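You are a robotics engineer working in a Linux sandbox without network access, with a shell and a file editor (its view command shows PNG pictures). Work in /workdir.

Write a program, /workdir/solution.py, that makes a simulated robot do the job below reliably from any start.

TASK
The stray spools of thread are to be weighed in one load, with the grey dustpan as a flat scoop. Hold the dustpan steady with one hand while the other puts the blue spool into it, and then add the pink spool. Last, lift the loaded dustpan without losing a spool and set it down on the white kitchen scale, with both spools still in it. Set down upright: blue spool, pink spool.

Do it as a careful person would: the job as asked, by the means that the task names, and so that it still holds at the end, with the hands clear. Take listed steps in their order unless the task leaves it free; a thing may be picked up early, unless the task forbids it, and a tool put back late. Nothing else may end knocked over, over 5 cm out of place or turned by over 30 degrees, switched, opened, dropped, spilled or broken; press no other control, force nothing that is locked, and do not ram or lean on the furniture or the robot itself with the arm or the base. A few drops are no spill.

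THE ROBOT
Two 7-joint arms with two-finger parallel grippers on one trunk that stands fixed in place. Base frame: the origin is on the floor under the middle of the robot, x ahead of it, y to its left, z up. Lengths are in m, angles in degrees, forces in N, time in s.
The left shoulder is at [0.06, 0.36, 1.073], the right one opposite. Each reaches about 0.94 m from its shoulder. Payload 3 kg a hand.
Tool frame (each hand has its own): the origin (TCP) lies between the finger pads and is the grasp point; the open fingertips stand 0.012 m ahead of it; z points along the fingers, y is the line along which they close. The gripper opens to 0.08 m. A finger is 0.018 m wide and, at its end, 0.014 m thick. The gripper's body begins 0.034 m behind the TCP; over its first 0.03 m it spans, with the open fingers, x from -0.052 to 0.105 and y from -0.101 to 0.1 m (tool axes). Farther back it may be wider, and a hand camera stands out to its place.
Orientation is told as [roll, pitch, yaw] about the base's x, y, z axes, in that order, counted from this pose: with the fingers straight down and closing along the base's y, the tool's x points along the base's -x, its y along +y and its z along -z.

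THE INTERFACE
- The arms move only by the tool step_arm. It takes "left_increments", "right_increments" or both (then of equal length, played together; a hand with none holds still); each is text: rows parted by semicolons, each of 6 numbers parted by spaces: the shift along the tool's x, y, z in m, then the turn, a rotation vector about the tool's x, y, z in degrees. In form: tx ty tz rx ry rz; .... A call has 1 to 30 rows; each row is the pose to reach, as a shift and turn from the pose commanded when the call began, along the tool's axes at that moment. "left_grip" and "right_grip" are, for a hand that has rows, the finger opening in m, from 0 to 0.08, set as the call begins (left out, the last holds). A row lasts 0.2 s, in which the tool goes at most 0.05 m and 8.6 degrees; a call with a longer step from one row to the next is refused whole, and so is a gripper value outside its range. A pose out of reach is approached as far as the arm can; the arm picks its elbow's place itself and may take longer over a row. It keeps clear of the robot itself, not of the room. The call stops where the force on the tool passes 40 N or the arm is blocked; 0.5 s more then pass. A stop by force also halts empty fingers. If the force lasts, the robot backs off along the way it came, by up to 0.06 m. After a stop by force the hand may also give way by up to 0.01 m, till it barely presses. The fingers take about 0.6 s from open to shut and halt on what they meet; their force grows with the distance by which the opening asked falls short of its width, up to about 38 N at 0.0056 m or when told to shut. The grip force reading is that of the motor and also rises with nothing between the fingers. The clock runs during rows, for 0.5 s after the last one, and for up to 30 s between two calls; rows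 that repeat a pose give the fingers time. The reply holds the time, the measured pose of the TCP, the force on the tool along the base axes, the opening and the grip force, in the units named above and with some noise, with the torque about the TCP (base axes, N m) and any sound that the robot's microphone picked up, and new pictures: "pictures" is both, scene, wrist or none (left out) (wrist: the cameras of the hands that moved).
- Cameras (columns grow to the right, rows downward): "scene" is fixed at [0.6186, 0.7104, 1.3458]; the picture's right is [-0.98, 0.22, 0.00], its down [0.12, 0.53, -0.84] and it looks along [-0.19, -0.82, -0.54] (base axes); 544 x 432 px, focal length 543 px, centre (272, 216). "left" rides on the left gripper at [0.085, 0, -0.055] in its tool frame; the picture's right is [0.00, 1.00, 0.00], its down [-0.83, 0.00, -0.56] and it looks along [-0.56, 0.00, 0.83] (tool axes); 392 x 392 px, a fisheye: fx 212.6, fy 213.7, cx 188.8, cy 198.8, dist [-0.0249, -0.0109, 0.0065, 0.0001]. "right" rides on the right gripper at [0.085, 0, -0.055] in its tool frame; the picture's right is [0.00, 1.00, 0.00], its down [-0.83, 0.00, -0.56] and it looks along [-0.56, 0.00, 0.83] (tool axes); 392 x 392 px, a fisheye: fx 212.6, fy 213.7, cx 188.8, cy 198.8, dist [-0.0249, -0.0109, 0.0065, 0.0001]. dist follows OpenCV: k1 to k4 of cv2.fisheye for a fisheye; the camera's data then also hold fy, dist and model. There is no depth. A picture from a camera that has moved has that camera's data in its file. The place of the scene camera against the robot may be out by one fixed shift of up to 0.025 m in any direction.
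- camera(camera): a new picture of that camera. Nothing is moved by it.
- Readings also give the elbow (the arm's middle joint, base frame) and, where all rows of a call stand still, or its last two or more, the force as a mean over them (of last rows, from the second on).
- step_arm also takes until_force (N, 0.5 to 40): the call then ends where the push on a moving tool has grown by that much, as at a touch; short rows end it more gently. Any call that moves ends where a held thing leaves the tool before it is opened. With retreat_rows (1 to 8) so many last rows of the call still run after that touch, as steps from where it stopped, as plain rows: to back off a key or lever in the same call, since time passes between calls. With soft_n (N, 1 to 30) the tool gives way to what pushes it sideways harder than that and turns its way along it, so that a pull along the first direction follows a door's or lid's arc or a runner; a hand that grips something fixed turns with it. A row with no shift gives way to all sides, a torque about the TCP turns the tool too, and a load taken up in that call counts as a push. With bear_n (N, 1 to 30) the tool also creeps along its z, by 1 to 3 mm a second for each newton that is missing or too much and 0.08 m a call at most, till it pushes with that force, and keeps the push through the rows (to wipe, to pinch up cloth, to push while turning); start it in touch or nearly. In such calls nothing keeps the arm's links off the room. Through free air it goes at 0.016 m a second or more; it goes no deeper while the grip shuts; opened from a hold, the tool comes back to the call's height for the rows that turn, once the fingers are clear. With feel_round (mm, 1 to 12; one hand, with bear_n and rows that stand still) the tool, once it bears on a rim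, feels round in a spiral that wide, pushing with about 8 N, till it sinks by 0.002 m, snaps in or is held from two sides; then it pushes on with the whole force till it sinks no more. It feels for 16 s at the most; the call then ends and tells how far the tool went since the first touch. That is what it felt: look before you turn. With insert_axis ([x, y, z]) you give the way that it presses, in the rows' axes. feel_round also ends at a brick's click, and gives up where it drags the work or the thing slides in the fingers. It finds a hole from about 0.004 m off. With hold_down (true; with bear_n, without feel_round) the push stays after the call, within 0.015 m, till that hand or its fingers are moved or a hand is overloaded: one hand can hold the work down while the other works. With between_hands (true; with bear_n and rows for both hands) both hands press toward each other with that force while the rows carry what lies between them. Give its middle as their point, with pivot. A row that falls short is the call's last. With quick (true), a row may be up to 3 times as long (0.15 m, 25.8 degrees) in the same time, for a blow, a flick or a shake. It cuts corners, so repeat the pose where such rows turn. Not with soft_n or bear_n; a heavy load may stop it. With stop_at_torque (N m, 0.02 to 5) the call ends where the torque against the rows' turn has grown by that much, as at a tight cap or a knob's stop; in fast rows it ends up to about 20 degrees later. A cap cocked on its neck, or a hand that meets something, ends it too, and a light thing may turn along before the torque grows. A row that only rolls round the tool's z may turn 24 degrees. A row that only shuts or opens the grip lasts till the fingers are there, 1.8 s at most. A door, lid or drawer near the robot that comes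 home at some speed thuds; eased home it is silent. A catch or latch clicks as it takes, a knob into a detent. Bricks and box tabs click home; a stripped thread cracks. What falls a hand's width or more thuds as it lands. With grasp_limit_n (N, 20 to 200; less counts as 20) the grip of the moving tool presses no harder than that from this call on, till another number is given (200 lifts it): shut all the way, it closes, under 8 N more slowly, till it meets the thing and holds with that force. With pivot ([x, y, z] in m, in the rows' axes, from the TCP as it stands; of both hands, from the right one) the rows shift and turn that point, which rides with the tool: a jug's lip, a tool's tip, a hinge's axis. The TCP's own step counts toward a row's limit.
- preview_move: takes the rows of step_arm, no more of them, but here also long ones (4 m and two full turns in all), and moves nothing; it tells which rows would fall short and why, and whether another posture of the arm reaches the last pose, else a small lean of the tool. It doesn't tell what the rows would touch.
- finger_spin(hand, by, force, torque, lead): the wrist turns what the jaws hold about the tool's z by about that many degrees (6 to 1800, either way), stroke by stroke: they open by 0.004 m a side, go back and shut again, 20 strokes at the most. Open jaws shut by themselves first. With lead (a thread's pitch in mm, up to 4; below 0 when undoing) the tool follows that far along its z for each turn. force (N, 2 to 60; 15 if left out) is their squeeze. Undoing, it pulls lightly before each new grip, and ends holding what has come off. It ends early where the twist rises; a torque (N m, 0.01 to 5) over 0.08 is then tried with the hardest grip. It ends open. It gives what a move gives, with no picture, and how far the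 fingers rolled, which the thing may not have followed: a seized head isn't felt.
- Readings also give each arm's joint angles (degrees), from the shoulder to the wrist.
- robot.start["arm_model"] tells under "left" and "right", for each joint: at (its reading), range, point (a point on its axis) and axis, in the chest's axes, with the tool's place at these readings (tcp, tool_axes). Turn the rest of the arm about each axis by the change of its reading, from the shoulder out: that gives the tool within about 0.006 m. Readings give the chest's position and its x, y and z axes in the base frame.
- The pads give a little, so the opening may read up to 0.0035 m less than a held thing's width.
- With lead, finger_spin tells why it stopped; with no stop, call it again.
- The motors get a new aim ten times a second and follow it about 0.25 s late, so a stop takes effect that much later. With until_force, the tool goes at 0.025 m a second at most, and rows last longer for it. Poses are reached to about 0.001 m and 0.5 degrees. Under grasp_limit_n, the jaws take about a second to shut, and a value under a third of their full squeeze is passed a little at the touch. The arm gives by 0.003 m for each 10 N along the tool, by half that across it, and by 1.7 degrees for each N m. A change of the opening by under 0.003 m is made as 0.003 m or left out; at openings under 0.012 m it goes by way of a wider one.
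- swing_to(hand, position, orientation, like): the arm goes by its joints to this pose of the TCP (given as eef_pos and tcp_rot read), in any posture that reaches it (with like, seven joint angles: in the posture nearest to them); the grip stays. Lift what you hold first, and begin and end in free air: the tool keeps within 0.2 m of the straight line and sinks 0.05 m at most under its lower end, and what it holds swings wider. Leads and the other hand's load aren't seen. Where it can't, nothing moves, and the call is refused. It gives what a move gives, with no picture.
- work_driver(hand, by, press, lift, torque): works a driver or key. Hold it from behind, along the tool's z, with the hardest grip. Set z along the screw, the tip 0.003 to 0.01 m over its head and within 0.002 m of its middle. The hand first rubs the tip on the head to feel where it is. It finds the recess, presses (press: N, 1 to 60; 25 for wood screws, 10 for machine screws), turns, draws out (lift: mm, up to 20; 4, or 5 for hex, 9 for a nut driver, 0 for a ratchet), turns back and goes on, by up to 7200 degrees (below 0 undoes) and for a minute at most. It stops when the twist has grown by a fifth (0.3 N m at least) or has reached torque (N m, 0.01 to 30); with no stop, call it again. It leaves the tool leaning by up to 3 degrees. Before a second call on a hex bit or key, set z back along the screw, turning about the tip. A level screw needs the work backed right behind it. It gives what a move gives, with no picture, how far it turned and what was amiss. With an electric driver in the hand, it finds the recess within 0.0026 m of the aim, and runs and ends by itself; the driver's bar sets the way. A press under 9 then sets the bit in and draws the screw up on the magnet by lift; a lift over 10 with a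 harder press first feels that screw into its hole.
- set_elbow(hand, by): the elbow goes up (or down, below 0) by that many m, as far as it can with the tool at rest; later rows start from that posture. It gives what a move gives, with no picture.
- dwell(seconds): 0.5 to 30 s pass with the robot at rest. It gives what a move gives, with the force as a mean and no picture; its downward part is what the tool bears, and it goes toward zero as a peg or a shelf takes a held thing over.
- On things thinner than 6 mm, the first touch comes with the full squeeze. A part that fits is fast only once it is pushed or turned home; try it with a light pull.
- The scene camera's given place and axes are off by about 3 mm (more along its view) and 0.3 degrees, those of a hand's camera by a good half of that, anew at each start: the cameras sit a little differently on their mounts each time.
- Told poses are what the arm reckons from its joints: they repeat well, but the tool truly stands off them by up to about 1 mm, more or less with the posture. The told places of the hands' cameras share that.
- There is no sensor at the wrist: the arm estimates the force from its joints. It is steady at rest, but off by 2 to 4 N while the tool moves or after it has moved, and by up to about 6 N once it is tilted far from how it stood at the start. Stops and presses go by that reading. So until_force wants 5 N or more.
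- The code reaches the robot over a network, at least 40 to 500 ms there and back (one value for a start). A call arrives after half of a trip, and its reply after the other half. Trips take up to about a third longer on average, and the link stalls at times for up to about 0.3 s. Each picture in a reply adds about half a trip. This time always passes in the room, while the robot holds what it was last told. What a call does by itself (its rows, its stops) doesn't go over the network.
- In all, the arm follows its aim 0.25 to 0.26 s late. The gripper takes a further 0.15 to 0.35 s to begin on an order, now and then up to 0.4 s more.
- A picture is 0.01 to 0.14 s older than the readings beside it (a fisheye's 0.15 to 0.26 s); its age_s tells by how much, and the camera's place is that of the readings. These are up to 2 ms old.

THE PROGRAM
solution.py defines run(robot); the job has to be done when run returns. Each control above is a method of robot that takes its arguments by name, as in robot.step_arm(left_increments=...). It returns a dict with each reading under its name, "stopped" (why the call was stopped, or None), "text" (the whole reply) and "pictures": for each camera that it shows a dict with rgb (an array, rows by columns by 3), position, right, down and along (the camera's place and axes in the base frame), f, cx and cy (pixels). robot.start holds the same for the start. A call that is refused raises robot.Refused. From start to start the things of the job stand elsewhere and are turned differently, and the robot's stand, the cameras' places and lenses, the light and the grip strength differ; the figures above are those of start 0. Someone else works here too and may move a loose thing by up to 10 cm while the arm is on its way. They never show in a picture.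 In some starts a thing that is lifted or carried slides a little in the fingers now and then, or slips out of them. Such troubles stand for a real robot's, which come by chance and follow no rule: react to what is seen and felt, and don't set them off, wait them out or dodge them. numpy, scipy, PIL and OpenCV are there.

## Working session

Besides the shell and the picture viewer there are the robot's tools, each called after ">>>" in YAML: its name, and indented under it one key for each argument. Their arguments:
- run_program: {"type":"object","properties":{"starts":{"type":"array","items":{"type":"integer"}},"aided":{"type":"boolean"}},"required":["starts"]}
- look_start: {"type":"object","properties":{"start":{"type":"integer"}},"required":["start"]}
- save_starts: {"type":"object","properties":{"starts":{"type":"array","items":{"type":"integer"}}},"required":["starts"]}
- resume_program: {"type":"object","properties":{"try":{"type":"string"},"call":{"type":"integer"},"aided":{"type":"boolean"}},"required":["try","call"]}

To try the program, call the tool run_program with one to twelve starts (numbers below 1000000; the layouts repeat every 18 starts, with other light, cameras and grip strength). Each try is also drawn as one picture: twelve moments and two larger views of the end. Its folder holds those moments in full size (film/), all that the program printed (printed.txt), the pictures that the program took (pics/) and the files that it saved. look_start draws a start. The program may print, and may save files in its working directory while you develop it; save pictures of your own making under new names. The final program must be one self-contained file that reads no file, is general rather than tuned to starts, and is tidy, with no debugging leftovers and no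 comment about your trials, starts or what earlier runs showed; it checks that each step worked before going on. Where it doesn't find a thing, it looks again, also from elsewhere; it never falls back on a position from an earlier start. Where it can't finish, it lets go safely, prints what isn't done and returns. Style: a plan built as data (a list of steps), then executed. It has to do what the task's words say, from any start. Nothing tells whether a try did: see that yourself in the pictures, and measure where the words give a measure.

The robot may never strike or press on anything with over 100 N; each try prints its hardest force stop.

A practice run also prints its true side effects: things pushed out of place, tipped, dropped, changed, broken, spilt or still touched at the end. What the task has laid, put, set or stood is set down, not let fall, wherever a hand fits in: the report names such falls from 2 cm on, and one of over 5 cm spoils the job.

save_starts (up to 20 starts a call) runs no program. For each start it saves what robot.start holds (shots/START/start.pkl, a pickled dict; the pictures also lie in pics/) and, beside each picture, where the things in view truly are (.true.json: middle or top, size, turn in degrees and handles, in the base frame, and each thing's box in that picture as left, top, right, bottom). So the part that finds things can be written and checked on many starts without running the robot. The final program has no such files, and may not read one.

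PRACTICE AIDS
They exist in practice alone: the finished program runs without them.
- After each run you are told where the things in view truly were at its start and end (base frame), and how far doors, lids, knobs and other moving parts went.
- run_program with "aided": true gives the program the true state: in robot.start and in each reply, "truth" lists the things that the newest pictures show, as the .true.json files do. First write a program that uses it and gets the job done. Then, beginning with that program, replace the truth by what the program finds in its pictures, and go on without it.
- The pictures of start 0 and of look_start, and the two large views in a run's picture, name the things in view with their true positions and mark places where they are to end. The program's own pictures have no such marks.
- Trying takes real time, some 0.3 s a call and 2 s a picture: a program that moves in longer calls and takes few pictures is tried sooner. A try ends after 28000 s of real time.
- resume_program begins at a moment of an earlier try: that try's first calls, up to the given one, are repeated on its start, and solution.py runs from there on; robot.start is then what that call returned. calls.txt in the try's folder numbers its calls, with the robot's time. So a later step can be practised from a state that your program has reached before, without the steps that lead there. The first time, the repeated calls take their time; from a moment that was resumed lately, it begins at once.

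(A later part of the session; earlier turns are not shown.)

```bash
cd /workdir; cat dev/s1_geom.py dev/s2_see.py
```

```text
"""Load two spools into the dustpan and set the loaded dustpan on the kitchen scale.

A pose is [x, y, z, roll, pitch, yaw] in the base frame, in metres and degrees.
Things are found by fitting the outlines of simple models to the hand cameras' pictures.
"""
import copy
from collections import namedtuple

import cv2
import numpy as np
from scipy.optimize import linprog
from scipy.spatial import ConvexHull
from scipy.spatial.transform import Rotation

TABLE = 0.74


# ---------------------------------------------------------------- geometry

def pose_of(x, y, height=0.0, yaw=0.0, lean=0.0):
    """A pose over the table; a hand with a lean points its fingers ahead."""
    return np.array([x, y, TABLE + height, 0.0, -lean, yaw])


def raised(pose, by):
    return pose + [0, 0, by, 0, 0, 0]


def wrap(angle):
    return (angle + 180.0) % 360.0 - 180.0


def unit(vectors):
    return vectors / (np.linalg.norm(vectors, axis=-1, keepdims=True) + 1e-12)


def distance(a, b):
    return float(np.hypot(a[0] - b[0], a[1] - b[1]))


def axes_of(poses):
    return Rotation.from_euler("xyz", poses[..., 3:], degrees=True).as_matrix()


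def placed(poses, points):
    """Points of a thing in the base frame, for one pose of it or for many."""
    return np.asarray(points) @ np.swapaxes(axes_of(poses), -1, -2) + poses[..., None, :3]


def within(poses, points):
    """Points of the base frame in the frame of a pose, or of each of many."""
    return (np.asarray(points) - (poses[:3] if poses.ndim == 1 else poses[:, None, :3])) @ axes_of(poses)


def combined(pose, offset):
    """The pose that lies at an offset from another, told in that one's frame."""
    offset = np.asarray(offset, float)
    angles = Rotation.from_matrix(axes_of(pose) @ axes_of(offset)).as_euler("xyz", degrees=True)
    return np.concatenate([(axes_of(pose) @ offset[..., :3, None])[..., 0] + pose[..., :3], angles], -1)


def about(offsets, pivot):
    """The same offsets with their turns taken about a pivot."""
    offsets = np.array(offsets, float)
    offsets[:, :3] += pivot - axes_of(offsets) @ np.asarray(pivot, float)
    return offsets


def inverse(pose):
    angles = Rotation.from_matrix(axes_of(pose).T).as_euler("xyz", degrees=True)
    return np.r_[within(pose, np.zeros(3)), angles]


def lattice(*ranges):
    return np.stack(np.meshgrid(*ranges, indexing="ij"), -1).reshape(-1, len(ranges)).astype(float)


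def ring(radius, z, count=20):
    angles = np.linspace(0, 2 * np.pi, count, endpoint=False)
    return np.c_[radius * np.cos(angles), radius * np.sin(angles), np.full(count, z)]


class Solid:
    """A convex part of a thing, with probe points along its edges."""

    def __init__(self, corners, spacing=0.008):
        corners = np.asarray(corners, float)
        hull = ConvexHull(corners)
        normals = hull.equations[:, :3]
        rows = []
        for face, (triangle, neighbours) in enumerate(zip(hull.simplices, hull.neighbors)):
            for opposite, other in enumerate(neighbours):
                if other > face and normals[face] @ normals[other] < 0.99999:
                    a, b = corners[np.delete(triangle, opposite)]
                    count = max(1, round(np.linalg.norm(b - a) / spacing))
                    rows += [(a + (k + 0.5) / count * (b - a), b - a, normals[face], normals[other])
                             for k in range(count)]
        self.points, self.along, self.one_side, self.other_side = np.swapaxes(rows, 0, 1)
        self.faces = np.unique(hull.equations.round(7), axis=0)

    def outline(self, eye):
        """The probe points on the silhouette as seen from eye, and the way out at each."""
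        sight = self.points - eye
        on_edge = (sight * self.one_side).sum(1) * (sight * self.other_side).sum(1) < 0
        out = unit(np.cross(self.along, sight))
        out *= np.sign((out * (self.one_side + self.other_side)).sum(1, keepdims=True))
        return self.points[on_edge], out[on_edge]

    def met_at(self, eye, points):
        """Where the lines from eye through points enter the part: 1 at the point, inf if never."""
        rate = (points - eye) @ self.faces[:, :3].T + 1e-12
        reach = -(self.faces[:, :3] @ eye + self.faces[:, 3]) / rate
        enters = np.where(rate < 0, reach, 0).max(1)
        leaves = np.where(rate > 0, reach, np.inf).min(1)
        return np.where((0 < enters) & (enters < leaves), enters, np.inf)


def silhouette(parts, eye):
    """The outline of several parts together."""
    points, outs = [], []
    for part in parts:
        edge, out = part.outline(eye)
        free = np.ones(len(edge), bool)
        for other in parts:
            if other is not part:
                free &= np.isinf(other.met_at(eye, edge))
        points.append(edge[free])
        outs.append(out[free])
    return np.vstack(points), np.vstack(outs)


# ---------------------------------------------------------------- the things

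# The dustpan's frame lies under the middle of its length, with x toward the lip.
PAN_BACK, PAN_LIP, PAN_SIDE, PAN_WALL, PAN_FLOOR = -0.0425, 0.1695, 0.1215, 0.048, 0.0045
PAN_BODY = Solid([(x, y, z) for y in (-PAN_SIDE, PAN_SIDE) for x, z in (
    (PAN_BACK, 0), (PAN_BACK, PAN_WALL), (0.01, PAN_WALL), (PAN_LIP, 0.002), (PAN_LIP, 0))], 0.012)
PAN_HANDLE = Solid([(x, y, z + 0.044 - 0.083 * (x + 0.04))
                    for x, radius in ((-0.04, 0.0108), (-0.157, 0.0104), (-0.164, 0.008), (-0.168, 0.003))
                    for y, z, _ in ring(radius, 0, 24)], 0.004)
PAN = (PAN_BODY, PAN_HANDLE)
PAN_CORNERS = lattice([PAN_BACK, PAN_LIP], [-PAN_SIDE, PAN_SIDE], [0])
PAN_RIM = np.vstack([[(x, y, z) for x, y, z in PAN_BODY.points if z > 0.003 and (x < -0.04 or abs(y) > 0.12)],
                     PAN_HANDLE.points[::4]])
PAN_BALANCE = (0.025, 0.0, 0.0)

# The spool's frame lies at its middle, with z along its axis toward the top, the end with the hole.
SPOOL_RADIUS, SPOOL_HALF, THREAD_RADIUS, THREAD_HALF = 0.014, 0.0215, 0.0125, 0.019
SPOOL = tuple(Solid(np.vstack([ring(radius, low), ring(radius, high)]), 0.004) for radius, low, high in (
    (THREAD_RADIUS, -THREAD_HALF, THREAD_HALF),
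    (SPOOL_RADIUS, THREAD_HALF, SPOOL_HALF), (SPOOL_RADIUS, -SPOOL_HALF, -THREAD_HALF)))

# The scale's frame lies under its middle, with x away from the display.
SCALE_HALF, SCALE_TOP = np.array([0.11, 0.10]), 0.018
SCALE_PLATFORM, SCALE_BUTTON = (0.018, 0.0, SCALE_TOP), (-0.082, -0.065, SCALE_TOP + 0.002)
SCALE = (Solid([(x + np.sign(x) * (SCALE_HALF[0] - 0.018), y + np.sign(y) * (SCALE_HALF[1] - 0.018), z)
                for x, y, _ in ring(0.018, 0, 24)[1::2] for z in (0.008, SCALE_TOP)], 0.01),)


def outside_pan(local):
    """How far points, told in the dustpan's frame, lie outside its footprint (below 0: inside)."""
    x, y = local[..., 0], local[..., 1]
    return np.maximum(np.maximum(PAN_BACK - x, x - PAN_LIP), np.abs(y) - PAN_SIDE)


def over_scale(scale, points, margin=0.0):
    return np.all(np.abs(within(scale, points)[..., :2]) < SCALE_HALF - margin, axis=-1)


def off_button(pans, scale):
    """How far the scale's button lies outside the dustpan's footprint, for one pose of it or for many."""
    return outside_pan(within(pans, placed(scale, SCALE_BUTTON)))[..., 0]


def lies_well(pan, scale):
    """Whether the dustpan, set down here, would be either clear of the scale or level on it and off its button."""
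    clear = outside_pan(within(pan, placed(scale, SCALE[0].points))).min() > 0.01
    return clear or over_scale(scale, placed(pan, PAN_BALANCE)[0], 0.035) and off_button(pan, scale) > 0.018


def top_of(pose):
    return axes_of(pose)[:, 2]


def stands(spool):
    return abs(top_of(spool)[2]) > 0.8


def alike(one, other, tolerance):
    """Whether two poses of a thing are at the same place and the same way up."""
    return distance(one, other) < tolerance and top_of(one) @ top_of(other) > 0.9


def heading(vectors):
    return np.degrees(np.arctan2(vectors[..., 1], vectors[..., 0]))


def resting(pan, scale, balance=PAN_BALANCE):
    """The pose in which the dustpan lies at this place: on the table, on the scale, or aslant on both."""
    level = pose_of(pan[0], pan[1], 0.0, pan[5])
    if scale is None:
        return level
    sole = lattice(np.linspace(PAN_BACK, PAN_LIP, 22), np.linspace(-PAN_SIDE, PAN_SIDE, 25), [0])
    ground = SCALE_TOP * over_scale(scale, placed(level, sole))
    height, ahead, aside = linprog([1, *balance[:2]], A_ub=-np.c_[np.ones(len(sole)), sole[:, :2]],
                                   b_ub=-ground, bounds=(None, None)).x
    return level + [0, 0, height, np.degrees(aside), -np.degrees(ahead), 0]


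def ways_to_rest(pan, scale):
    """Across an edge of the scale, the dustpan may have tipped either way."""
    poses = [resting(pan, scale, balance) for balance in ring(0.03, 0, 4) + PAN_BALANCE]
    return list(np.unique(np.round(poses, 4), axis=0))


# ---------------------------------------------------------------- seeing

def ramp(values, low, high):
    return np.clip((values - low) / (high - low), 0.0, 1.0)


# A tone is (red over green, green over blue, brightness, seen); the ratios hold in shadow too.
def wood(tones):
    return ramp(tones[..., 1], 0.12, 0.30)


def blue(tones):
    return ramp(-tones[..., 0] - tones[..., 1], 0.12, 0.32)


def pink(tones):
    return ramp(np.minimum(tones[..., 0], tones[..., 0] - tones[..., 1]), 0.15, 0.33)


def bright(tones):
    return ramp(tones[..., 2], 3.6, 5.2)


def plain(tones):
    return ramp(tones[..., 2], 3.6, 4.2) * (1 - ramp(np.abs(tones[..., :2]).max(-1), 0.12, 0.26))


def white(tones):
    return ramp(tones[..., 2], 4.3, 4.9) * plain(tones)


THREADS = {"blue": blue, "pink": pink}
HOLE_RANGE = 0.3
TONE_STEPS = np.array([0.25, 0.2, 0.4], np.float32)


class View:
    """A hand camera's picture, with the hand's own parts blanked out."""

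    def __init__(self, picture, hand_pose, opening):
        self.eye = np.asarray(picture["position"], float)
        self.axes = np.array([picture["right"], picture["down"], picture["along"]], float)
        self.focal = np.array([picture["f"], picture["fy"]], float)
        self.centre = np.array([picture["cx"], picture["cy"]], float)
        self.lens = np.r_[np.asarray(picture["dist"], float)[::-1], 1.0]
        rgb = np.asarray(picture["rgb"], np.float32)
        red, green, navy = np.moveaxis(np.log(cv2.GaussianBlur(rgb, (0, 0), 0.7) + 6), -1, 0)
        pixels = np.dstack(np.meshgrid(np.arange(rgb.shape[1]), np.arange(rgb.shape[0])))
        self.rays = self._rays(pixels)
        seen = np.linalg.norm(pixels - np.array(rgb.shape[1::-1]) / 2, axis=-1) < 0.54 * rgb.shape[0]
        seen &= ~self._on_hand(hand_pose, opening)
        self.tones = np.dstack([red - green, green - navy, (red + green + navy) / 3, seen]).astype(np.float32)

    def _rays(self, pixels):
        flat = (pixels - self.centre) / self.focal
        bent = angle = np.linalg.norm(flat, axis=-1, keepdims=True)
        for _ in range(4):
            angle = bent / np.polyval(self.lens, angle ** 2)
        return np.concatenate([unit(flat) * np.sin(angle), np.cos(angle)], -1) @ self.axes

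    def _on_hand(self, hand_pose, opening):
        eye, rays = within(hand_pose, self.eye), self.rays @ axes_of(hand_pose)
        covered = rays[..., 2] > -0.34 * rays[..., 0]
        for x in (-0.011, 0.0, 0.011):
            hit = eye + rays * (x - eye[0]) / np.maximum(rays[..., :1], 1e-6)
            aside, behind = np.abs(hit[..., 1]) - opening / 2, hit[..., 2] + 0.015
            covered |= (behind > 0) & (aside > -0.002) & (aside < 0.017 + np.maximum(0, behind - 0.015))
        return covered

    def read(self, points):
        """The tones at which points of the base frame appear."""
        local = ((points - self.eye) @ self.axes.T).astype(np.float32)
        radius = np.hypot(local[..., 0], local[..., 1]) + 1e-9
        angle = np.arctan2(radius, local[..., 2])
        pixels = local[..., :2] * (angle * np.polyval(self.lens, np.minimum(angle, 1.4) ** 2) / radius)[..., None]
        pixels = (pixels * self.focal + self.centre).astype(np.float32).reshape(-1, points.shape[-2], 2)
        tones = cv2.remap(self.tones, pixels, None, cv2.INTER_LINEAR).reshape(points.shape[:-1] + (4,))
        tones[..., 3] = tones[..., 3] > 0.99
        return tones

    def blanked(self, parts, pose):
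        """This view without what a thing at a known pose hides."""
        view = copy.copy(self)
        view.tones = self.tones.copy()
        eye = within(pose, self.eye)
        ahead = eye + self.rays[::2, ::2].reshape(-1, 3) @ axes_of(pose)
        hidden = np.any([np.isfinite(part.met_at(eye, ahead)) for part in parts], axis=0)
        hidden = cv2.dilate(hidden.reshape(self.rays[::2, ::2].shape[:2]).astype(np.uint8), np.ones((5, 5)))
        view.tones[..., 3] *= 1 - cv2.resize(hidden, self.tones.shape[1::-1])
        return view


def share(values, seen):
    """The mean of values over the probes that are seen."""
    return (values * seen).sum(-1) / np.maximum(seen.sum(-1), 1.0)


def edge_probes(view, parts, pose, poses, gap):
    """For each trial pose: the tones just outside the outline, the step in tone across it, and what is seen."""
    eye = within(pose, view.eye)
    points, out = silhouette(parts, eye)
    finest = 1.5 * np.linalg.norm(points - eye, axis=1, keepdims=True) / view.focal[0]
    inner = view.read(placed(poses, points - out * np.maximum(min(gap, 0.008), finest)))
    outer = view.read(placed(poses, points + out * np.maximum(gap, finest)))
    step = np.tanh(np.linalg.norm((inner - outer)[..., :3] / TONE_STEPS, axis=-1))
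    # Wood inside the outline speaks against an edge, but the end of a lying spool takes on the table's tint.
    untinted = stands(pose) | (points[:, 2] * np.sign(eye[2]) < THREAD_HALF)
    return outer, step * (1 - wood(inner) * untinted), inner[..., 3] * outer[..., 3]


def outline_score(parts):
    def score(view, pose, poses, gap):
        _, step, seen = edge_probes(view, parts, pose, poses, gap)
        return ((step - 0.3) * seen).sum(-1)
    return score


def outline_quality(views, parts, pose):
    """How much of a model's outline is met by an edge, and how much of it is in view (1 for all, once)."""
    _, steps, seen = zip(*(edge_probes(view, parts, pose, pose, 0.002) for view in views))
    return float(share(np.hstack(steps), np.hstack(seen))), float(sum(part.mean() for part in seen))


TRIALS = np.vstack([np.zeros(6), np.random.default_rng(0).uniform(-1, 1, (399, 6))])


def fit(views, score, pose, reach, rounds=6, pivot=(0, 0, 0)):
    """The best pose within a reach along and about the thing's own axes, searched from coarse to fine."""
    for left in range(rounds, 0, -1):
        offsets = about(TRIALS * reach, pivot)
        poses = combined(pose, offsets)
        scores = sum(score(view, pose, poses, max(reach[:3]) / 2.5) for view in views)
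        pose = combined(pose, offsets[np.argsort(-scores, kind="stable")[:2 if left > 2 else 8]].mean(0))
        reach = np.multiply(reach, 0.55)
    return pose


# A pattern lists, for a height and a kind of tone, boxes (weight, x from, x to, |y| from, |y| to) in the thing's frame.
PAN_PATTERN = (
    (0.015, wood, ((-1.0, -0.03, 0.16, 0, 0.11), (0.4, -0.03, 0.16, 0.14, 0.16), (0.3, 0.19, 0.21, 0, 0.11))),
    (0.048, wood, ((-0.7, -0.16, -0.07, 0, 0.009), (0.7, -0.16, -0.07, 0.022, 0.045))),
    (0.003, bright, ((-0.7, 0.138, 0.165, 0, 0.1), (0.7, 0.085, 0.12, 0, 0.1))))
SCALE_PATTERN = (
    (SCALE_TOP, white, ((1.0, -0.1, 0.1, 0, 0.09),)),
    (SCALE_TOP, wood, ((0.4, -0.1, 0.1, 0.11, 0.135), (0.2, -0.145, -0.12, 0, 0.09), (0.2, 0.12, 0.145, 0, 0.09))))
MAP_CELL = 0.007
MAP_X, MAP_Y = np.arange(0.05, 1.1, MAP_CELL), np.arange(-0.75, 0.85, MAP_CELL)


def likely_poses(views, pattern, count):
    """The places on the table, and the turns, at which a pattern matches best."""
    yaws = np.arange(-180, 180, 7.5)
    cells = np.arange(-34, 35) * MAP_CELL
    scores = np.zeros((len(yaws), len(MAP_X), len(MAP_Y)), np.float32)
    for height, kind, boxes in pattern:
        tones = [view.read(lattice(MAP_X, MAP_Y, [TABLE + height]).reshape(len(MAP_X), -1, 3)) for view in views]
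        layer = sum((kind(one) - 0.5) * one[..., 3] for one in tones) / np.maximum(1, sum(one[..., 3] for one in tones))
        for score, yaw in zip(scores, yaws):
            x, y, _ = (lattice(cells, cells, [0]) @ axes_of(pose_of(0, 0, 0, yaw))).T
            kernel = np.zeros(len(x), np.float32)
            for weight, x_from, x_to, y_from, y_to in boxes:
                inside = (x >= x_from) & (x <= x_to) & (np.abs(y) >= y_from) & (np.abs(y) <= y_to)
                kernel += weight * inside / inside.sum()
            score += cv2.filter2D(layer, -1, kernel.reshape(len(cells), -1), borderType=cv2.BORDER_CONSTANT)
    found = []
    for _ in range(count):
        turn, i, j = np.unravel_index(scores.argmax(), scores.shape)
        found.append(pose_of(MAP_X[i], MAP_Y[j], 0.0, yaws[turn]))
        scores[np.abs(wrap(yaws - yaws[turn])) < 20, max(i - 6, 0):i + 7, max(j - 6, 0):j + 7] = -9
    return found


def best_outline(views, parts, guesses, least_seen):
    """The best of the guesses once fitted, or None if no outline is truly there."""
    fits = [fit(views, outline_score(parts), guess, (0.02, 0.02, 0, 0, 0, 7)) for guess in guesses]
    rated = [outline_quality(views, parts, pose) for pose in fits]
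    worth = [(quality - 0.3) * seen if quality > 0.55 and seen > least_seen else 0 for quality, seen in rated]
    return fits[int(np.argmax(worth))] if max(worth) > 0 else None


def find_pan(views, scale, last, anywhere):
    """The dustpan, or None; it is sought all over the table, or only as far as it can have been pushed."""
    guesses = likely_poses(views, PAN_PATTERN, 3) + ([] if last is None else [last])
    if not anywhere:
        guesses = [guess for guess in guesses if distance(guess, last) < 0.15 and abs(wrap(guess[5] - last[5])) < 35]
    pose = best_outline(views, PAN, [way for guess in guesses for way in ways_to_rest(guess, scale)], 0.55)
    return None if pose is None else best_outline(views, PAN, ways_to_rest(pose, scale), 0.55)


def find_scale(views, last=None):
    """The scale, or None, turned so that its dark button is where the model has it."""
    if last is not None:
        pose = best_outline(views, SCALE, [last], 0.2)
        if pose is not None:
            return pose
    pose = best_outline(views, SCALE, likely_poses(views, SCALE_PATTERN, 4), 0.6)
    if pose is None:
        return None

    def button_light(turned):
        tones = np.vstack([view.read(placed(turned, ring(0.006, 0, 8) + SCALE_BUTTON)) for view in views])
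        return 1 - share(1 - bright(tones), tones[:, 3])

    return min((pose + [0, 0, 0, 0, 0, turn] for turn in (0, 180)), key=button_light)


def end_face(view, eye, poses):
    """For a spool's nearer end: how squarely it faces the eye, how pale it is and how clearly a hole shows."""
    end = np.sign(eye[2]) * SPOOL_HALF
    face = view.read(placed(poses, np.vstack([ring(0.0012, end, 4), ring(0.0085, end, 12)])))
    middle, around = face[..., :4, :], face[..., 4:, :]
    hole = ramp(np.percentile(around[..., 2], 25, axis=-1) - middle[..., 2].mean(-1), 0.05, 0.5)
    facing = ramp(abs(unit(eye - [0, 0, end])[2]), 0.2, 0.45)
    return facing, (plain(around) * around[..., 3]).mean(-1), hole * middle[..., 3].min(-1)


def spool_score(thread):
    """Edges on the outline, thread colour on the winding and nowhere else, a pale end with a dark hole."""
    winding = np.vstack([ring(THREAD_RADIUS, z) for z in np.linspace(-0.017, 0.017, 7)])
    rims = np.vstack([ring(SPOOL_RADIUS, z) for z in (-0.0205, 0.0205)])

    def threaded(view, eye, poses, points):
        shown = np.all([part.met_at(eye, points) > 0.99 for part in SPOOL], 0)
        shown &= unit(points[:, :2]) @ unit(eye[:2]) > 0.4
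        tones = view.read(placed(poses, points))
        return share(thread(tones) * tones[..., 3], shown)

    def score(view, pose, poses, gap):
        eye = within(pose, view.eye)
        outer, step, seen = edge_probes(view, SPOOL, pose, poses, gap)
        facing, pale, hole = end_face(view, eye, poses)
        return (((1.5 * step - thread(outer)) * seen).mean(-1) + facing * (0.6 * pale + 0.4 * hole)
                + 2 * threaded(view, eye, poses, winding) - threaded(view, eye, poses, rims))
    return score


def spool_quality(view, thread, pose):
    """From 0 to 1, how well thread, flanges, outline and, from close by, the hole agree with a spool at this pose."""
    eye = within(pose, view.eye)
    near = view.rays @ unit(pose[:3] - view.eye) > np.cos(0.036 / np.linalg.norm(eye))
    tones = view.tones[near]
    depths = np.array([part.met_at(eye, eye + view.rays[near] @ axes_of(pose)) for part in SPOOL])
    hit = np.isfinite(depths.min(0))
    wound, seen = hit & (depths.argmin(0) == 0), tones[:, 3]
    _, step, edge_seen = edge_probes(view, SPOOL, pose, pose, 0.0025)
    shaded = 0.5 * (1 - ramp(tones[:, 2], 3.8, 4.2)) * (1 - wood(tones))
    overlap = share(np.maximum(thread(tones), shaded) * wound, np.maximum(thread(tones), wound) * seen)
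    facing, _, hole = end_face(view, eye, pose)
    pale = plain(tones) if stands(pose) else np.maximum(plain(tones), 0.7 * facing * wood(tones))
    flanges = max(share(pale, seen * (hit & ~wound)), 0.85 * facing * hole)
    if stands(pose):
        flanges *= 1 - 0.5 * facing * (1 - hole) * (1 - ramp(np.linalg.norm(eye), HOLE_RANGE, HOLE_RANGE + 0.1))
    at_end = silhouette(SPOOL, eye)[0][:, 2] * np.sign(eye[2]) > THREAD_HALF
    edges = share(step, edge_seen * (1 + 3 * facing * at_end))
    return overlap * flanges * edges * (edge_seen.mean() > 0.8)


def fit_spool(view, thread, guess):
    reach = (0.02, 0.02, 0, 0, 0, 0) if stands(guess) else (0, 0.012, 0.02, 22, 0, 0)
    pose = fit([view], spool_score(thread), guess, reach)
    return spool_quality(view, thread, pose), pose


def right_way_round(view, spool, last):
    """A lying spool's pose with its top where the hole shows it to be, or else where it last was."""
    eye = within(spool, view.eye)
    facing, _, hole = end_face(view, eye, spool)
    if facing > 0.9 and np.linalg.norm(eye) < HOLE_RANGE:
        wrong = (hole > 0.4) != (eye[2] > 0)
    else:
        wrong = last is not None and top_of(spool) @ top_of(last) < 0
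    return pose_of(*spool[:2], spool[2] - TABLE, heading(top_of(spool)) + 180 * (not wrong), 89.9)


def thread_patches(view, thread, floor_under):
    """Where on the table, and over what floor, patches of a thread's colour and a spool's size lie."""
    mask = (thread(view.tones) * view.tones[..., 3] > 0.5).astype(np.uint8)
    count, labels, stats, _ = cv2.connectedComponentsWithStats(mask)
    for label in range(1, count):
        ray = unit(view.rays[labels == label].mean(0))
        if ray[2] > -0.3:
            continue
        floor = floor_under(view.eye + ray * (TABLE + 0.03 - view.eye[2]) / ray[2])
        away = (TABLE + floor + 0.02 - view.eye[2]) / ray[2]
        x, y, _ = view.eye + ray * away
        area = stats[label, cv2.CC_STAT_AREA] * (away / view.focal[0]) ** 2
        if 0.4e-4 < area < 16e-4 and 0.1 < x < 0.9 and away < 0.75:
            yield x, y, floor


def find_spool(views, colour, floor_under, last, is_expected):
    """The spool of this colour, standing or lying, or None; a sight counts for more if it is as expected."""
    thread, best, surest = THREADS[colour], None, 0.0
    for view in views:
        for x, y, floor in thread_patches(view, thread, floor_under):
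            fits = [fit_spool(view, thread, pose_of(x, y, floor + SPOOL_HALF))]
            if fits[0][0] < 0.55:
                fits += [fit_spool(view, thread, pose_of(x, y, floor + SPOOL_RADIUS, yaw, 89.9))
                         for yaw in range(0, 180, 30)]
            for quality, pose in (fits[0], max(fits, key=lambda rated: rated[0])):
                quality *= 1.45 if is_expected(pose) else 1.0
                sure = quality / (0.5 + np.linalg.norm(pose[:3] - view.eye))
                if quality > 0.34 and sure > surest:
                    best, surest = pose if stands(pose) else right_way_round(view, pose, last), sure
    return best
```

```bash
cd /workdir; cat dev/s3_arms.py
```

```text
# ---------------------------------------------------------------- the arms

class Trouble(Exception):
    """Something didn't go as planned; the hands let go and the plan is taken up anew."""


SHOULDERS = {"left": np.array([0.06, 0.36, 1.073]), "right": np.array([0.06, -0.36, 1.073])}
TWIST_MIDDLE = {"left": -45.0, "right": 45.0}
TOOL_AXES = np.diag([-1.0, 1.0, -1.0])
UPPER_ARM, FOREARM, HAND_LENGTH, WRIST_OFFSET = 0.3266, 0.3928, 0.207, 0.088
TRAVEL_HEIGHT, TOUCH_FORCE = 0.16, 8


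def wrist(hand, poses):
    """From the shoulder to the wrist, with the elbow straight above them."""
    up = axes_of(poses)[..., 2]
    point = poses[..., :3] + HAND_LENGTH * up - SHOULDERS[hand]
    return point - WRIST_OFFSET * unit(point - up * (point * up).sum(-1, keepdims=True))


def bearing(hand, places):
    return heading(places[..., :2] - SHOULDERS[hand][:2])


def twist(hand, poses):
    """How far the last joint is from the middle of its range."""
    return wrap(poses[..., 5] - bearing(hand, poses) - TWIST_MIDDLE[hand])


def unwound(hand, pose):
    """The same pose, with its yaw counted so that a straight blend keeps within the last joint's range."""
    return np.r_[pose[:5], bearing(hand, pose) + TWIST_MIDDLE[hand] + twist(hand, pose)]


def strain(hand, poses):
    """Zero for a pose that is easy on the arm, else about how far it is from one."""
    reach = wrist(hand, poses)
    return (np.maximum(0, 0.22 - np.linalg.norm(reach[..., :2], axis=-1))
            + np.maximum(0, np.linalg.norm(reach, axis=-1) - 0.705)
            + np.maximum(0, np.abs(twist(hand, poses)) - 156) * 0.005)


def eased(hand, pose):
    """The nearest place to look from at which the arm is neither folded up nor stretched out."""
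    reach = wrist(hand, pose)[:2]
    length = np.linalg.norm(reach)
    return pose + np.r_[unit(reach) * (np.clip(length, 0.235, 0.65) - length), 0, 0, 0, 0]


def posture(hand, pose):
    """Joint angles for a pose, with the elbow up and the arm in one upright plane."""
    reach = wrist(hand, pose)
    length, side = np.linalg.norm(reach), 1 if hand == "left" else -1

    def corner(a, b, across):
        return np.degrees(np.arccos(np.clip((a * a + b * b - across * across) / (2 * a * b), -1, 1)))

    shoulder = np.degrees(np.arccos(reach[2] / length)) - corner(length, UPPER_ARM, FOREARM) - 14.63
    elbow = 206.76 - corner(UPPER_ARM, FOREARM, length)
    outward = np.degrees(np.arcsin(-axes_of(pose)[:2, 2] @ unit(reach[:2])))
    first, last = -side * heading(reach), side * (unwound(hand, pose)[5] - heading(reach))
    return [float(angle) for angle in (first, shoulder, 0, elbow, 0, 180 - outward - shoulder - elbow, last)]


def rows_text(start, poses):
    """Poses as rows of shift and turn along the tool's axes at the start."""
    axes = axes_of(start) @ TOOL_AXES
    turns = Rotation.from_matrix(axes.T @ axes_of(poses) @ TOOL_AXES).as_rotvec(degrees=True)
    rows = np.c_[(poses[:, :3] - start[:3]) @ axes, turns]
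    return ";".join(" ".join(f"{value:.5f}" for value in row) for row in rows)


class Arms:
    """The robot's controls, in terms of poses."""

    def __init__(self, robot):
        self.robot = robot
        self.readings = robot.start

    def pose(self, hand):
        return unwound(hand, np.r_[self.readings[hand + "_eef_pos"], self.readings[hand + "_tcp_rot"]])

    def opening(self, hand):
        return self.readings[hand + "_opening"]

    def is_at(self, hand, pose, above=0.0):
        """Whether the hand is at a pose, or no more than so far above it."""
        off = self.pose(hand) - unwound(hand, pose)
        return np.hypot(*off[:2]) < 0.005 and -0.005 < off[2] < 0.005 + above and np.abs(off[3:]).max() < 3

    def move(self, hand, target, speed=0.15, **options):
        """Go straight toward a pose, starting and ending gently; tells whether the hand got there."""
        target = unwound(hand, target)
        way = target - self.pose(hand)
        count = 1.35 * max(np.linalg.norm(way[:3]) / (0.2 * speed), np.abs(way[3:]).sum() / min(7.5, 70 * speed)) + 1
        calls = int(np.ceil(count / 28))
        share_of_way = np.linspace(0, 1, int(np.ceil(count / calls)) + 1)[1:]
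        share_of_way = np.r_[0.35 * share_of_way + 0.65 * share_of_way ** 2 * (3 - 2 * share_of_way), 1.0]
        for calls_left in range(calls, 0, -1):
            start = self.pose(hand)
            poses = start + np.outer(share_of_way, (target - start) / calls_left)
            self.readings = self.robot.step_arm(**{hand + "_increments": rows_text(start, poses)}, **options)
            if self.readings["stopped"] or not self.is_at(hand, poses[-1]):
                return False
        return True

    def reach(self, hand, target, speed=0.15):
        if not self.move(hand, target, speed):
            reason = (self.readings["stopped"] or "out of reach").split(";")[0]
            raise Trouble(f"the {hand} hand didn't get to its place ({reason})")

    def feel(self, hand, target, above=0.0):
        """Creep to a pose and stop at a touch; tells whether the hand got there, or so far above it."""
        self.move(hand, target, 0.035, until_force=TOUCH_FORCE)
        return self.is_at(hand, target, above)

    def rise(self, hand):
        pose = self.pose(hand)
        if pose[2] < TABLE + TRAVEL_HEIGHT - 0.01:
            self.move(hand, raised(pose, TABLE + TRAVEL_HEIGHT - pose[2]), 0.1)

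    def travel(self, hand, target):
        """Go up and over to a pose high above the table, arriving in the arm's easiest posture."""
        self.rise(hand)
        try:
            self.readings = self.robot.swing_to(hand=hand, position=target[:3].tolist(),
                                                orientation=wrap(target[3:]).tolist(), like=posture(hand, target))
        except self.robot.Refused:
            self.move(hand, target)

    def grip(self, hand, width):
        self.readings = self.robot.step_arm(**{hand + "_increments": "0 0 0 0 0 0", hand + "_grip": min(width, 0.08)})

    def wait(self, seconds):
        self.readings = self.robot.dwell(seconds=seconds)

    def look(self, hand):
        return View(self.robot.camera(camera=hand)["pictures"][hand], self.pose(hand), self.opening(hand))
```

```bash
cd /workdir; sed -n 1,290p dev/s4_job.py
```

```text
# ---------------------------------------------------------------- grips and room for them

HOLDER, LOADER = "left", "right"
OTHER = {HOLDER: LOADER, LOADER: HOLDER}
PAN_OPENING, WIDE, NARROW = 0.05, 0.056, 0.042
# The steadying grip is far back on the handle, which leaves room for the other hand. The lifting
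# grip is deep and has the fingers against the back wall, which keeps the dustpan from drooping.
STEADY_GRIP = np.array([-0.14, 0, 0.05, 0, 0, 0])
LIFT_GRIP = np.array([-0.0545, 0, 0.033, 0, -3, 0])
HANDLE_ROOT = (-0.052, 0.0, 0.045)
PAN_CLEARANCE, MOST_SAG, CARRY_STRIDE = 0.025, 0.016, 0.035
SPOOL_GRIP_HEIGHT, LYING_GRIP_HEIGHT = 0.024, 0.017
# A spool alone is thinner than this across its winding and longer than this from end to end.
SPOOL_GRIP_GAP = (0.022, 0.036)
SPOTS = ((0.065, 0.04), (0.065, -0.04), (0.065, 0.06), (0.065, -0.06), (0.065, 0.015), (0.065, -0.015))
# A lying spool is taken at one lean and set down at the other, which leaves it all but upright.
TAKE_LEAN, STAND_LEAN = 25, -52
STANDING_PLACES = lattice(np.arange(0.32, 0.53, 0.04), np.arange(-0.25, 0.06, 0.05))

LOOKOUTS = (("left", pose_of(0.42, 0.25, 0.34)), ("right", pose_of(0.42, -0.18, 0.34)),
            ("right", pose_of(0.48, -0.22, 0.22, 170)), ("right", pose_of(0.40, -0.36, 0.22, 70)),
            ("left", pose_of(0.42, 0.30, 0.22, -90)), ("right", pose_of(0.55, 0.0, 0.22, 180)),
            ("right", pose_of(0.58, -0.22, 0.26)), ("left", pose_of(0.58, 0.15, 0.26, -20)),
            ("left", pose_of(0.50, 0.45, 0.26)), ("right", pose_of(0.40, 0.10, 0.20, 90)))
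PARKED = {"left": pose_of(0.42, 0.48, 0.30), "right": pose_of(0.40, -0.40, 0.28, 35)}

SpoolMove = namedtuple("SpoolMove", "cost take opening put")


def clearance(poses, points, opening, hanging=0.012):
    """For each pose of a hand, the least distance to the points from it and from what hangs so far under its TCP."""
    # Fingers, links, body and camera, as boxes (x from, x to, half width, lowest z) that go on upward.
    boxes = ((-0.014, 0.014, opening / 2 + 0.016, -hanging), (-0.014, 0.014, opening / 2 + 0.032, 0.008),
             (-0.05, 0.052, 0.1, 0.034), (-0.105, -0.05, 0.04, 0.036))
    x, y, z = np.moveaxis(within(poses, points), -1, 0)
    gaps = np.array([[np.maximum(x_from - x, x - x_to), np.abs(y) - half, low - z]
                     for x_from, x_to, half, low in boxes])
    return np.min(np.linalg.norm(np.maximum(0, gaps), axis=1) + np.minimum(0, gaps.max(1)), axis=(0, -1))


def lack(values, wanted):
    return np.maximum(0, wanted - values)


def steady_pose(pan):
    """The holding hand on the handle, leaning away from the other hand as far as is easy on its arm."""
    poses = [combined(pan, STEADY_GRIP - [0, 0, 0, 0, lean, 0]) for lean in (15, 8, 0)]
    return min(poses, key=lambda pose: strain(HOLDER, pose))


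def lift_pose(pan, back=0.0):
    return combined(pan, LIFT_GRIP - [back, 0, 0, 0, 0, 0])


def pan_lookout(pan):
    """Where the loading hand looks into the dustpan from over the lip."""
    return eased(LOADER, combined(resting(pan, None), [0.135, 0, 0.18, 0, 0, 180]))


def spool_lookout(hand, take):
    """Where a hand sees a spool aslant before it takes it in this pose."""
    return eased(hand, combined(pose_of(take[0], take[1], TRAVEL_HEIGHT, take[5]), [-0.06, 0, 0, 0, take[4] / 2, 0]))


def awkwardness(pan):
    """Zero if one hand can hold the dustpan where it lies while the other comes in over its lip."""
    loading = combined(pan, [SPOTS[0][0], 0, 0.03, 0, 0, 180])
    return (strain(HOLDER, steady_pose(pan)) + strain(HOLDER, lift_pose(pan)) + strain(LOADER, loading)
            + max(0.0, abs(wrap(pan[5] + 90)) - 45) * 0.005)


def blend(hand, start, end, count):
    """Poses of the dustpan on its way, turning in the direction that the holding hand can follow."""
    turn = unwound(hand, lift_pose(end))[5] - unwound(hand, lift_pose(start))[5]
    return np.linspace(start, np.r_[end[:5], start[5] + turn], count)


# ---------------------------------------------------------------- the job

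class Job:
    """What is known of the things, and the acts that the plan is made of."""

    def __init__(self, robot):
        self.arms = Arms(robot)
        self.pan = self.pan_as_found = self.pan_in_hand = self.scale = None
        self.spools = dict.fromkeys(THREADS)
        self.overview = []
        self.held = dict.fromkeys(SHOULDERS)
        self.set_down = set()
        self.blocked = []

    # What holds, as last seen

    def upright(self, colour):
        return stands(self.spools[colour])

    def in_pan(self, colour):
        local = within(self.pan, self.spools[colour][:3])
        return colour in self.set_down and self.upright(colour) and outside_pan(local) < -0.005 and local[0] < 0.125

    def loaded(self):
        return all(self.in_pan(colour) for colour in THREADS)

    def ready_to_load(self):
        return self.steadied() or awkwardness(self.pan) < 0.045 and lies_well(self.pan, self.scale)

    def steadied(self):
        return self.loaded() or self.holds(HOLDER)

    def weighed(self):
        off = within(self.scale, placed(self.pan, PAN_BALANCE)[0]) - SCALE_PLATFORM
        on_platform = np.all(np.abs(off[:2]) < (0.05, 0.06)) and off_button(self.pan, self.scale) > 0.01
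        return on_platform and "dustpan" in self.set_down and self.loaded()

    def holds(self, hand):
        return self.held[hand] is not None and self.arms.opening(hand) > 0.01

    # Looking

    def floor_under(self, point):
        if self.pan is not None and outside_pan(within(self.pan, point)) < 0:
            return placed(self.pan, [*within(self.pan, point)[:2], PAN_FLOOR])[0, 2] - TABLE
        return SCALE_TOP if self.scale is not None and over_scale(self.scale, point) else 0.0

    def see_pan(self, views, anywhere=False):
        pose = find_pan(views, self.scale, self.pan, anywhere)
        if pose is not None:
            self.pan = pose
        return pose

    def see_scale(self, views):
        pose = find_scale([view if self.pan is None else view.blanked(PAN, self.pan) for view in views], self.scale)
        if pose is not None:
            self.scale = pose
        return pose

    def see_spool(self, views, colour, anywhere_in_pan=False):
        last = self.spools[colour]

        def is_expected(pose):
            return (last is not None and distance(pose, last) < 0.015 and stands(pose) == stands(last)
                    or anywhere_in_pan and self.pan is not None and outside_pan(within(self.pan, pose[:3])) < 0)

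        pose = find_spool(views, colour, self.floor_under, last, is_expected)
        if pose is not None:
            self.spools[colour] = pose
        return pose

    def park(self, hand):
        self.arms.travel(hand, PARKED[hand])

    def look_from(self, hand, lookout):
        """Take a picture from a place, after getting the other hand out of the way if it is free."""
        if not self.holds(OTHER[hand]) and distance(self.arms.pose(OTHER[hand]), lookout) < 0.3:
            self.park(OTHER[hand])
        self.arms.travel(hand, lookout)
        return [self.arms.look(hand)]

    def pan_lookouts(self):
        return [(LOADER, pan_lookout(self.pan))] if self.set_down else []

    def lookouts(self):
        yield from LOOKOUTS[:2]
        yield from self.pan_lookouts()
        yield from LOOKOUTS[2:]

    def survey(self):
        """Look over the table, from more places while anything is missing."""
        self.overview = []
        for hand, lookout in self.lookouts():
            self.overview += self.look_from(hand, lookout)
            if len(self.overview) < 2:
                continue
            found = {"dustpan": self.see_pan(self.overview, anywhere=True)}
            self.see_scale(self.overview)
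            found["scale"] = self.scale
            for colour in THREADS:
                found[colour + " spool"] = self.see_spool(self.overview, colour, len(self.overview) > 4)
            missing = [name for name, pose in found.items() if pose is None]
            if not missing and len(self.overview) > 1 + len(self.pan_lookouts()):
                self.pan_as_found = self.pan if self.pan_as_found is None else self.pan_as_found
                return
        raise Trouble("not found: " + ", ".join(missing))

    def check_pan(self, lookout):
        """See the dustpan, and each spool that has been put into it, from a place."""
        views = self.look_from(LOADER, lookout)
        if self.see_pan(views) is None:
            raise Trouble("the dustpan isn't seen where it should be")
        for colour in THREADS:
            if colour in self.set_down and self.see_spool(views, colour) is None:
                raise Trouble(f"the {colour} spool isn't seen in the dustpan")

    def approach(self, hand, poses_for, see):
        """Bring the hand close over a thing until two looks in a row show it at rest under the hand."""
        for _ in range(4):
            lookout = poses_for()[0]
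            lost = all(see(self.look_from(hand, eased(hand, raised(lookout, up)))) is None for up in (0.0, 0.13))
            lookout, close, expected = poses_for()
            here = self.arms.pose(hand)
            if abs(unwound(hand, close)[5] - here[5]) > 30 or distance(lookout, here) > 0.06:
                self.arms.travel(hand, lookout)
            self.arms.reach(hand, close)
            first = see([self.arms.look(hand)])
            self.arms.wait(0.5)
            second = see([self.arms.look(hand)])
            if first is None or second is None:
                if lost:
                    break
            elif alike(first, second, 0.004) and alike(expected, second, 0.01):
                return
        raise Trouble(f"the {hand} hand lost sight of what it was going for")

    def bare_table(self, poses, points):
        """For each pose, the share of these points of it that have been seen to lie over bare table."""
        below = placed(poses, points) * [1, 1, 0] + [0, 0, TABLE]
        tones = np.array([view.read(below) for view in self.overview])
        return (wood(tones) * tones[..., 3]).max(0).mean(-1)

    # Gripping and letting go

    def close_on(self, hand, name):
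        self.held[hand] = name
        self.set_down.discard(name)
        self.arms.grip(hand, 0.0)
        self.check_hold(hand)

    def check_hold(self, hand):
        if not self.holds(hand):
            raise Trouble(f"the {hand} hand is empty but should hold the " + (
                "dustpan" if self.held[hand] == "dustpan" else f"{self.held[hand]} spool"))

    def release(self, hand, opening):
        self.arms.grip(hand, opening)
        self.held[hand] = None

    def let_go(self):
        """Set down whatever is held, open the hands and take them away."""
        for hand in (LOADER, HOLDER):
            pose = self.arms.pose(hand)
            if self.holds(hand):
                if self.held[hand] != "dustpan":
                    self.arms.feel(hand, raised(pose, TABLE + LYING_GRIP_HEIGHT - pose[2]))
                elif self.pan_in_hand is not None:
                    self.arms.feel(hand, lift_pose(resting(self.pan, self.scale)))
                self.release(hand, self.arms.opening(hand) + 0.026)
            self.arms.rise(hand)
            self.release(hand, WIDE)
            self.park(hand)
        self.pan_in_hand = None

    # The dustpan

    def straddle_handle(self, hand, grip_pose):
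        """Bring the open fingers down on both sides of the handle."""
        def poses_for():
            lookout = eased(hand, combined(resting(self.pan, None), [-0.05, 0, 0.23, 0, 0, 0]))
            return lookout, raised(grip_pose(self.pan), 0.07), self.pan

        self.arms.grip(hand, PAN_OPENING)
        self.approach(hand, poses_for, self.see_pan)
        if not self.arms.feel(hand, grip_pose(self.pan)):
            raise Trouble(f"the {hand} hand met something on its way down to the handle")

    def hold_pan(self):
        self.straddle_handle(HOLDER, steady_pose)
        self.close_on(HOLDER, "dustpan")
        self.check_pan(pan_lookout(self.pan))

    def grip_to_lift(self, hand):
        """Slide the open fingers along the handle to the back wall, shut them and note how the dustpan sits."""
        self.release(hand, PAN_OPENING)
        self.pan_in_hand = None
        if not all(self.arms.feel(hand, lift_pose(self.pan, back)) for back in (0.013, -0.004)):
            raise Trouble(f"the {hand} hand met something along the handle")
        self.close_on(hand, "dustpan")
        hand_pose, views = self.arms.pose(hand), [self.arms.look(hand)]
        self.carried_to(combined(hand_pose, inverse(LIFT_GRIP)))
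        seen = fit(views, outline_score(PAN), self.pan, (0.006, 0.006, 0.005, 3, 3, 3), 8, HANDLE_ROOT)
        if outline_quality(views, PAN, seen)[0] < 0.7:
            raise Trouble("the dustpan doesn't sit in the hand as it should")
        self.pan_in_hand = combined(inverse(hand_pose), seen)

    def sag(self, hand):
        """How far the dustpan's lowest corner has sunk in the hand since it was gripped."""
        gripped, views = combined(self.arms.pose(hand), self.pan_in_hand), [self.arms.look(hand)]
        slides = [(0, 0, -down, 0, droop, 0) for down, droop in ((0, 0), (0, 5), (0, 10), (0.009, 2), (0.018, 2))]
        fits = [fit(views, outline_score(PAN), guess, (0.001, 0.001, 0.005, 1.5, 2.5, 0.5), pivot=HANDLE_ROOT)
```

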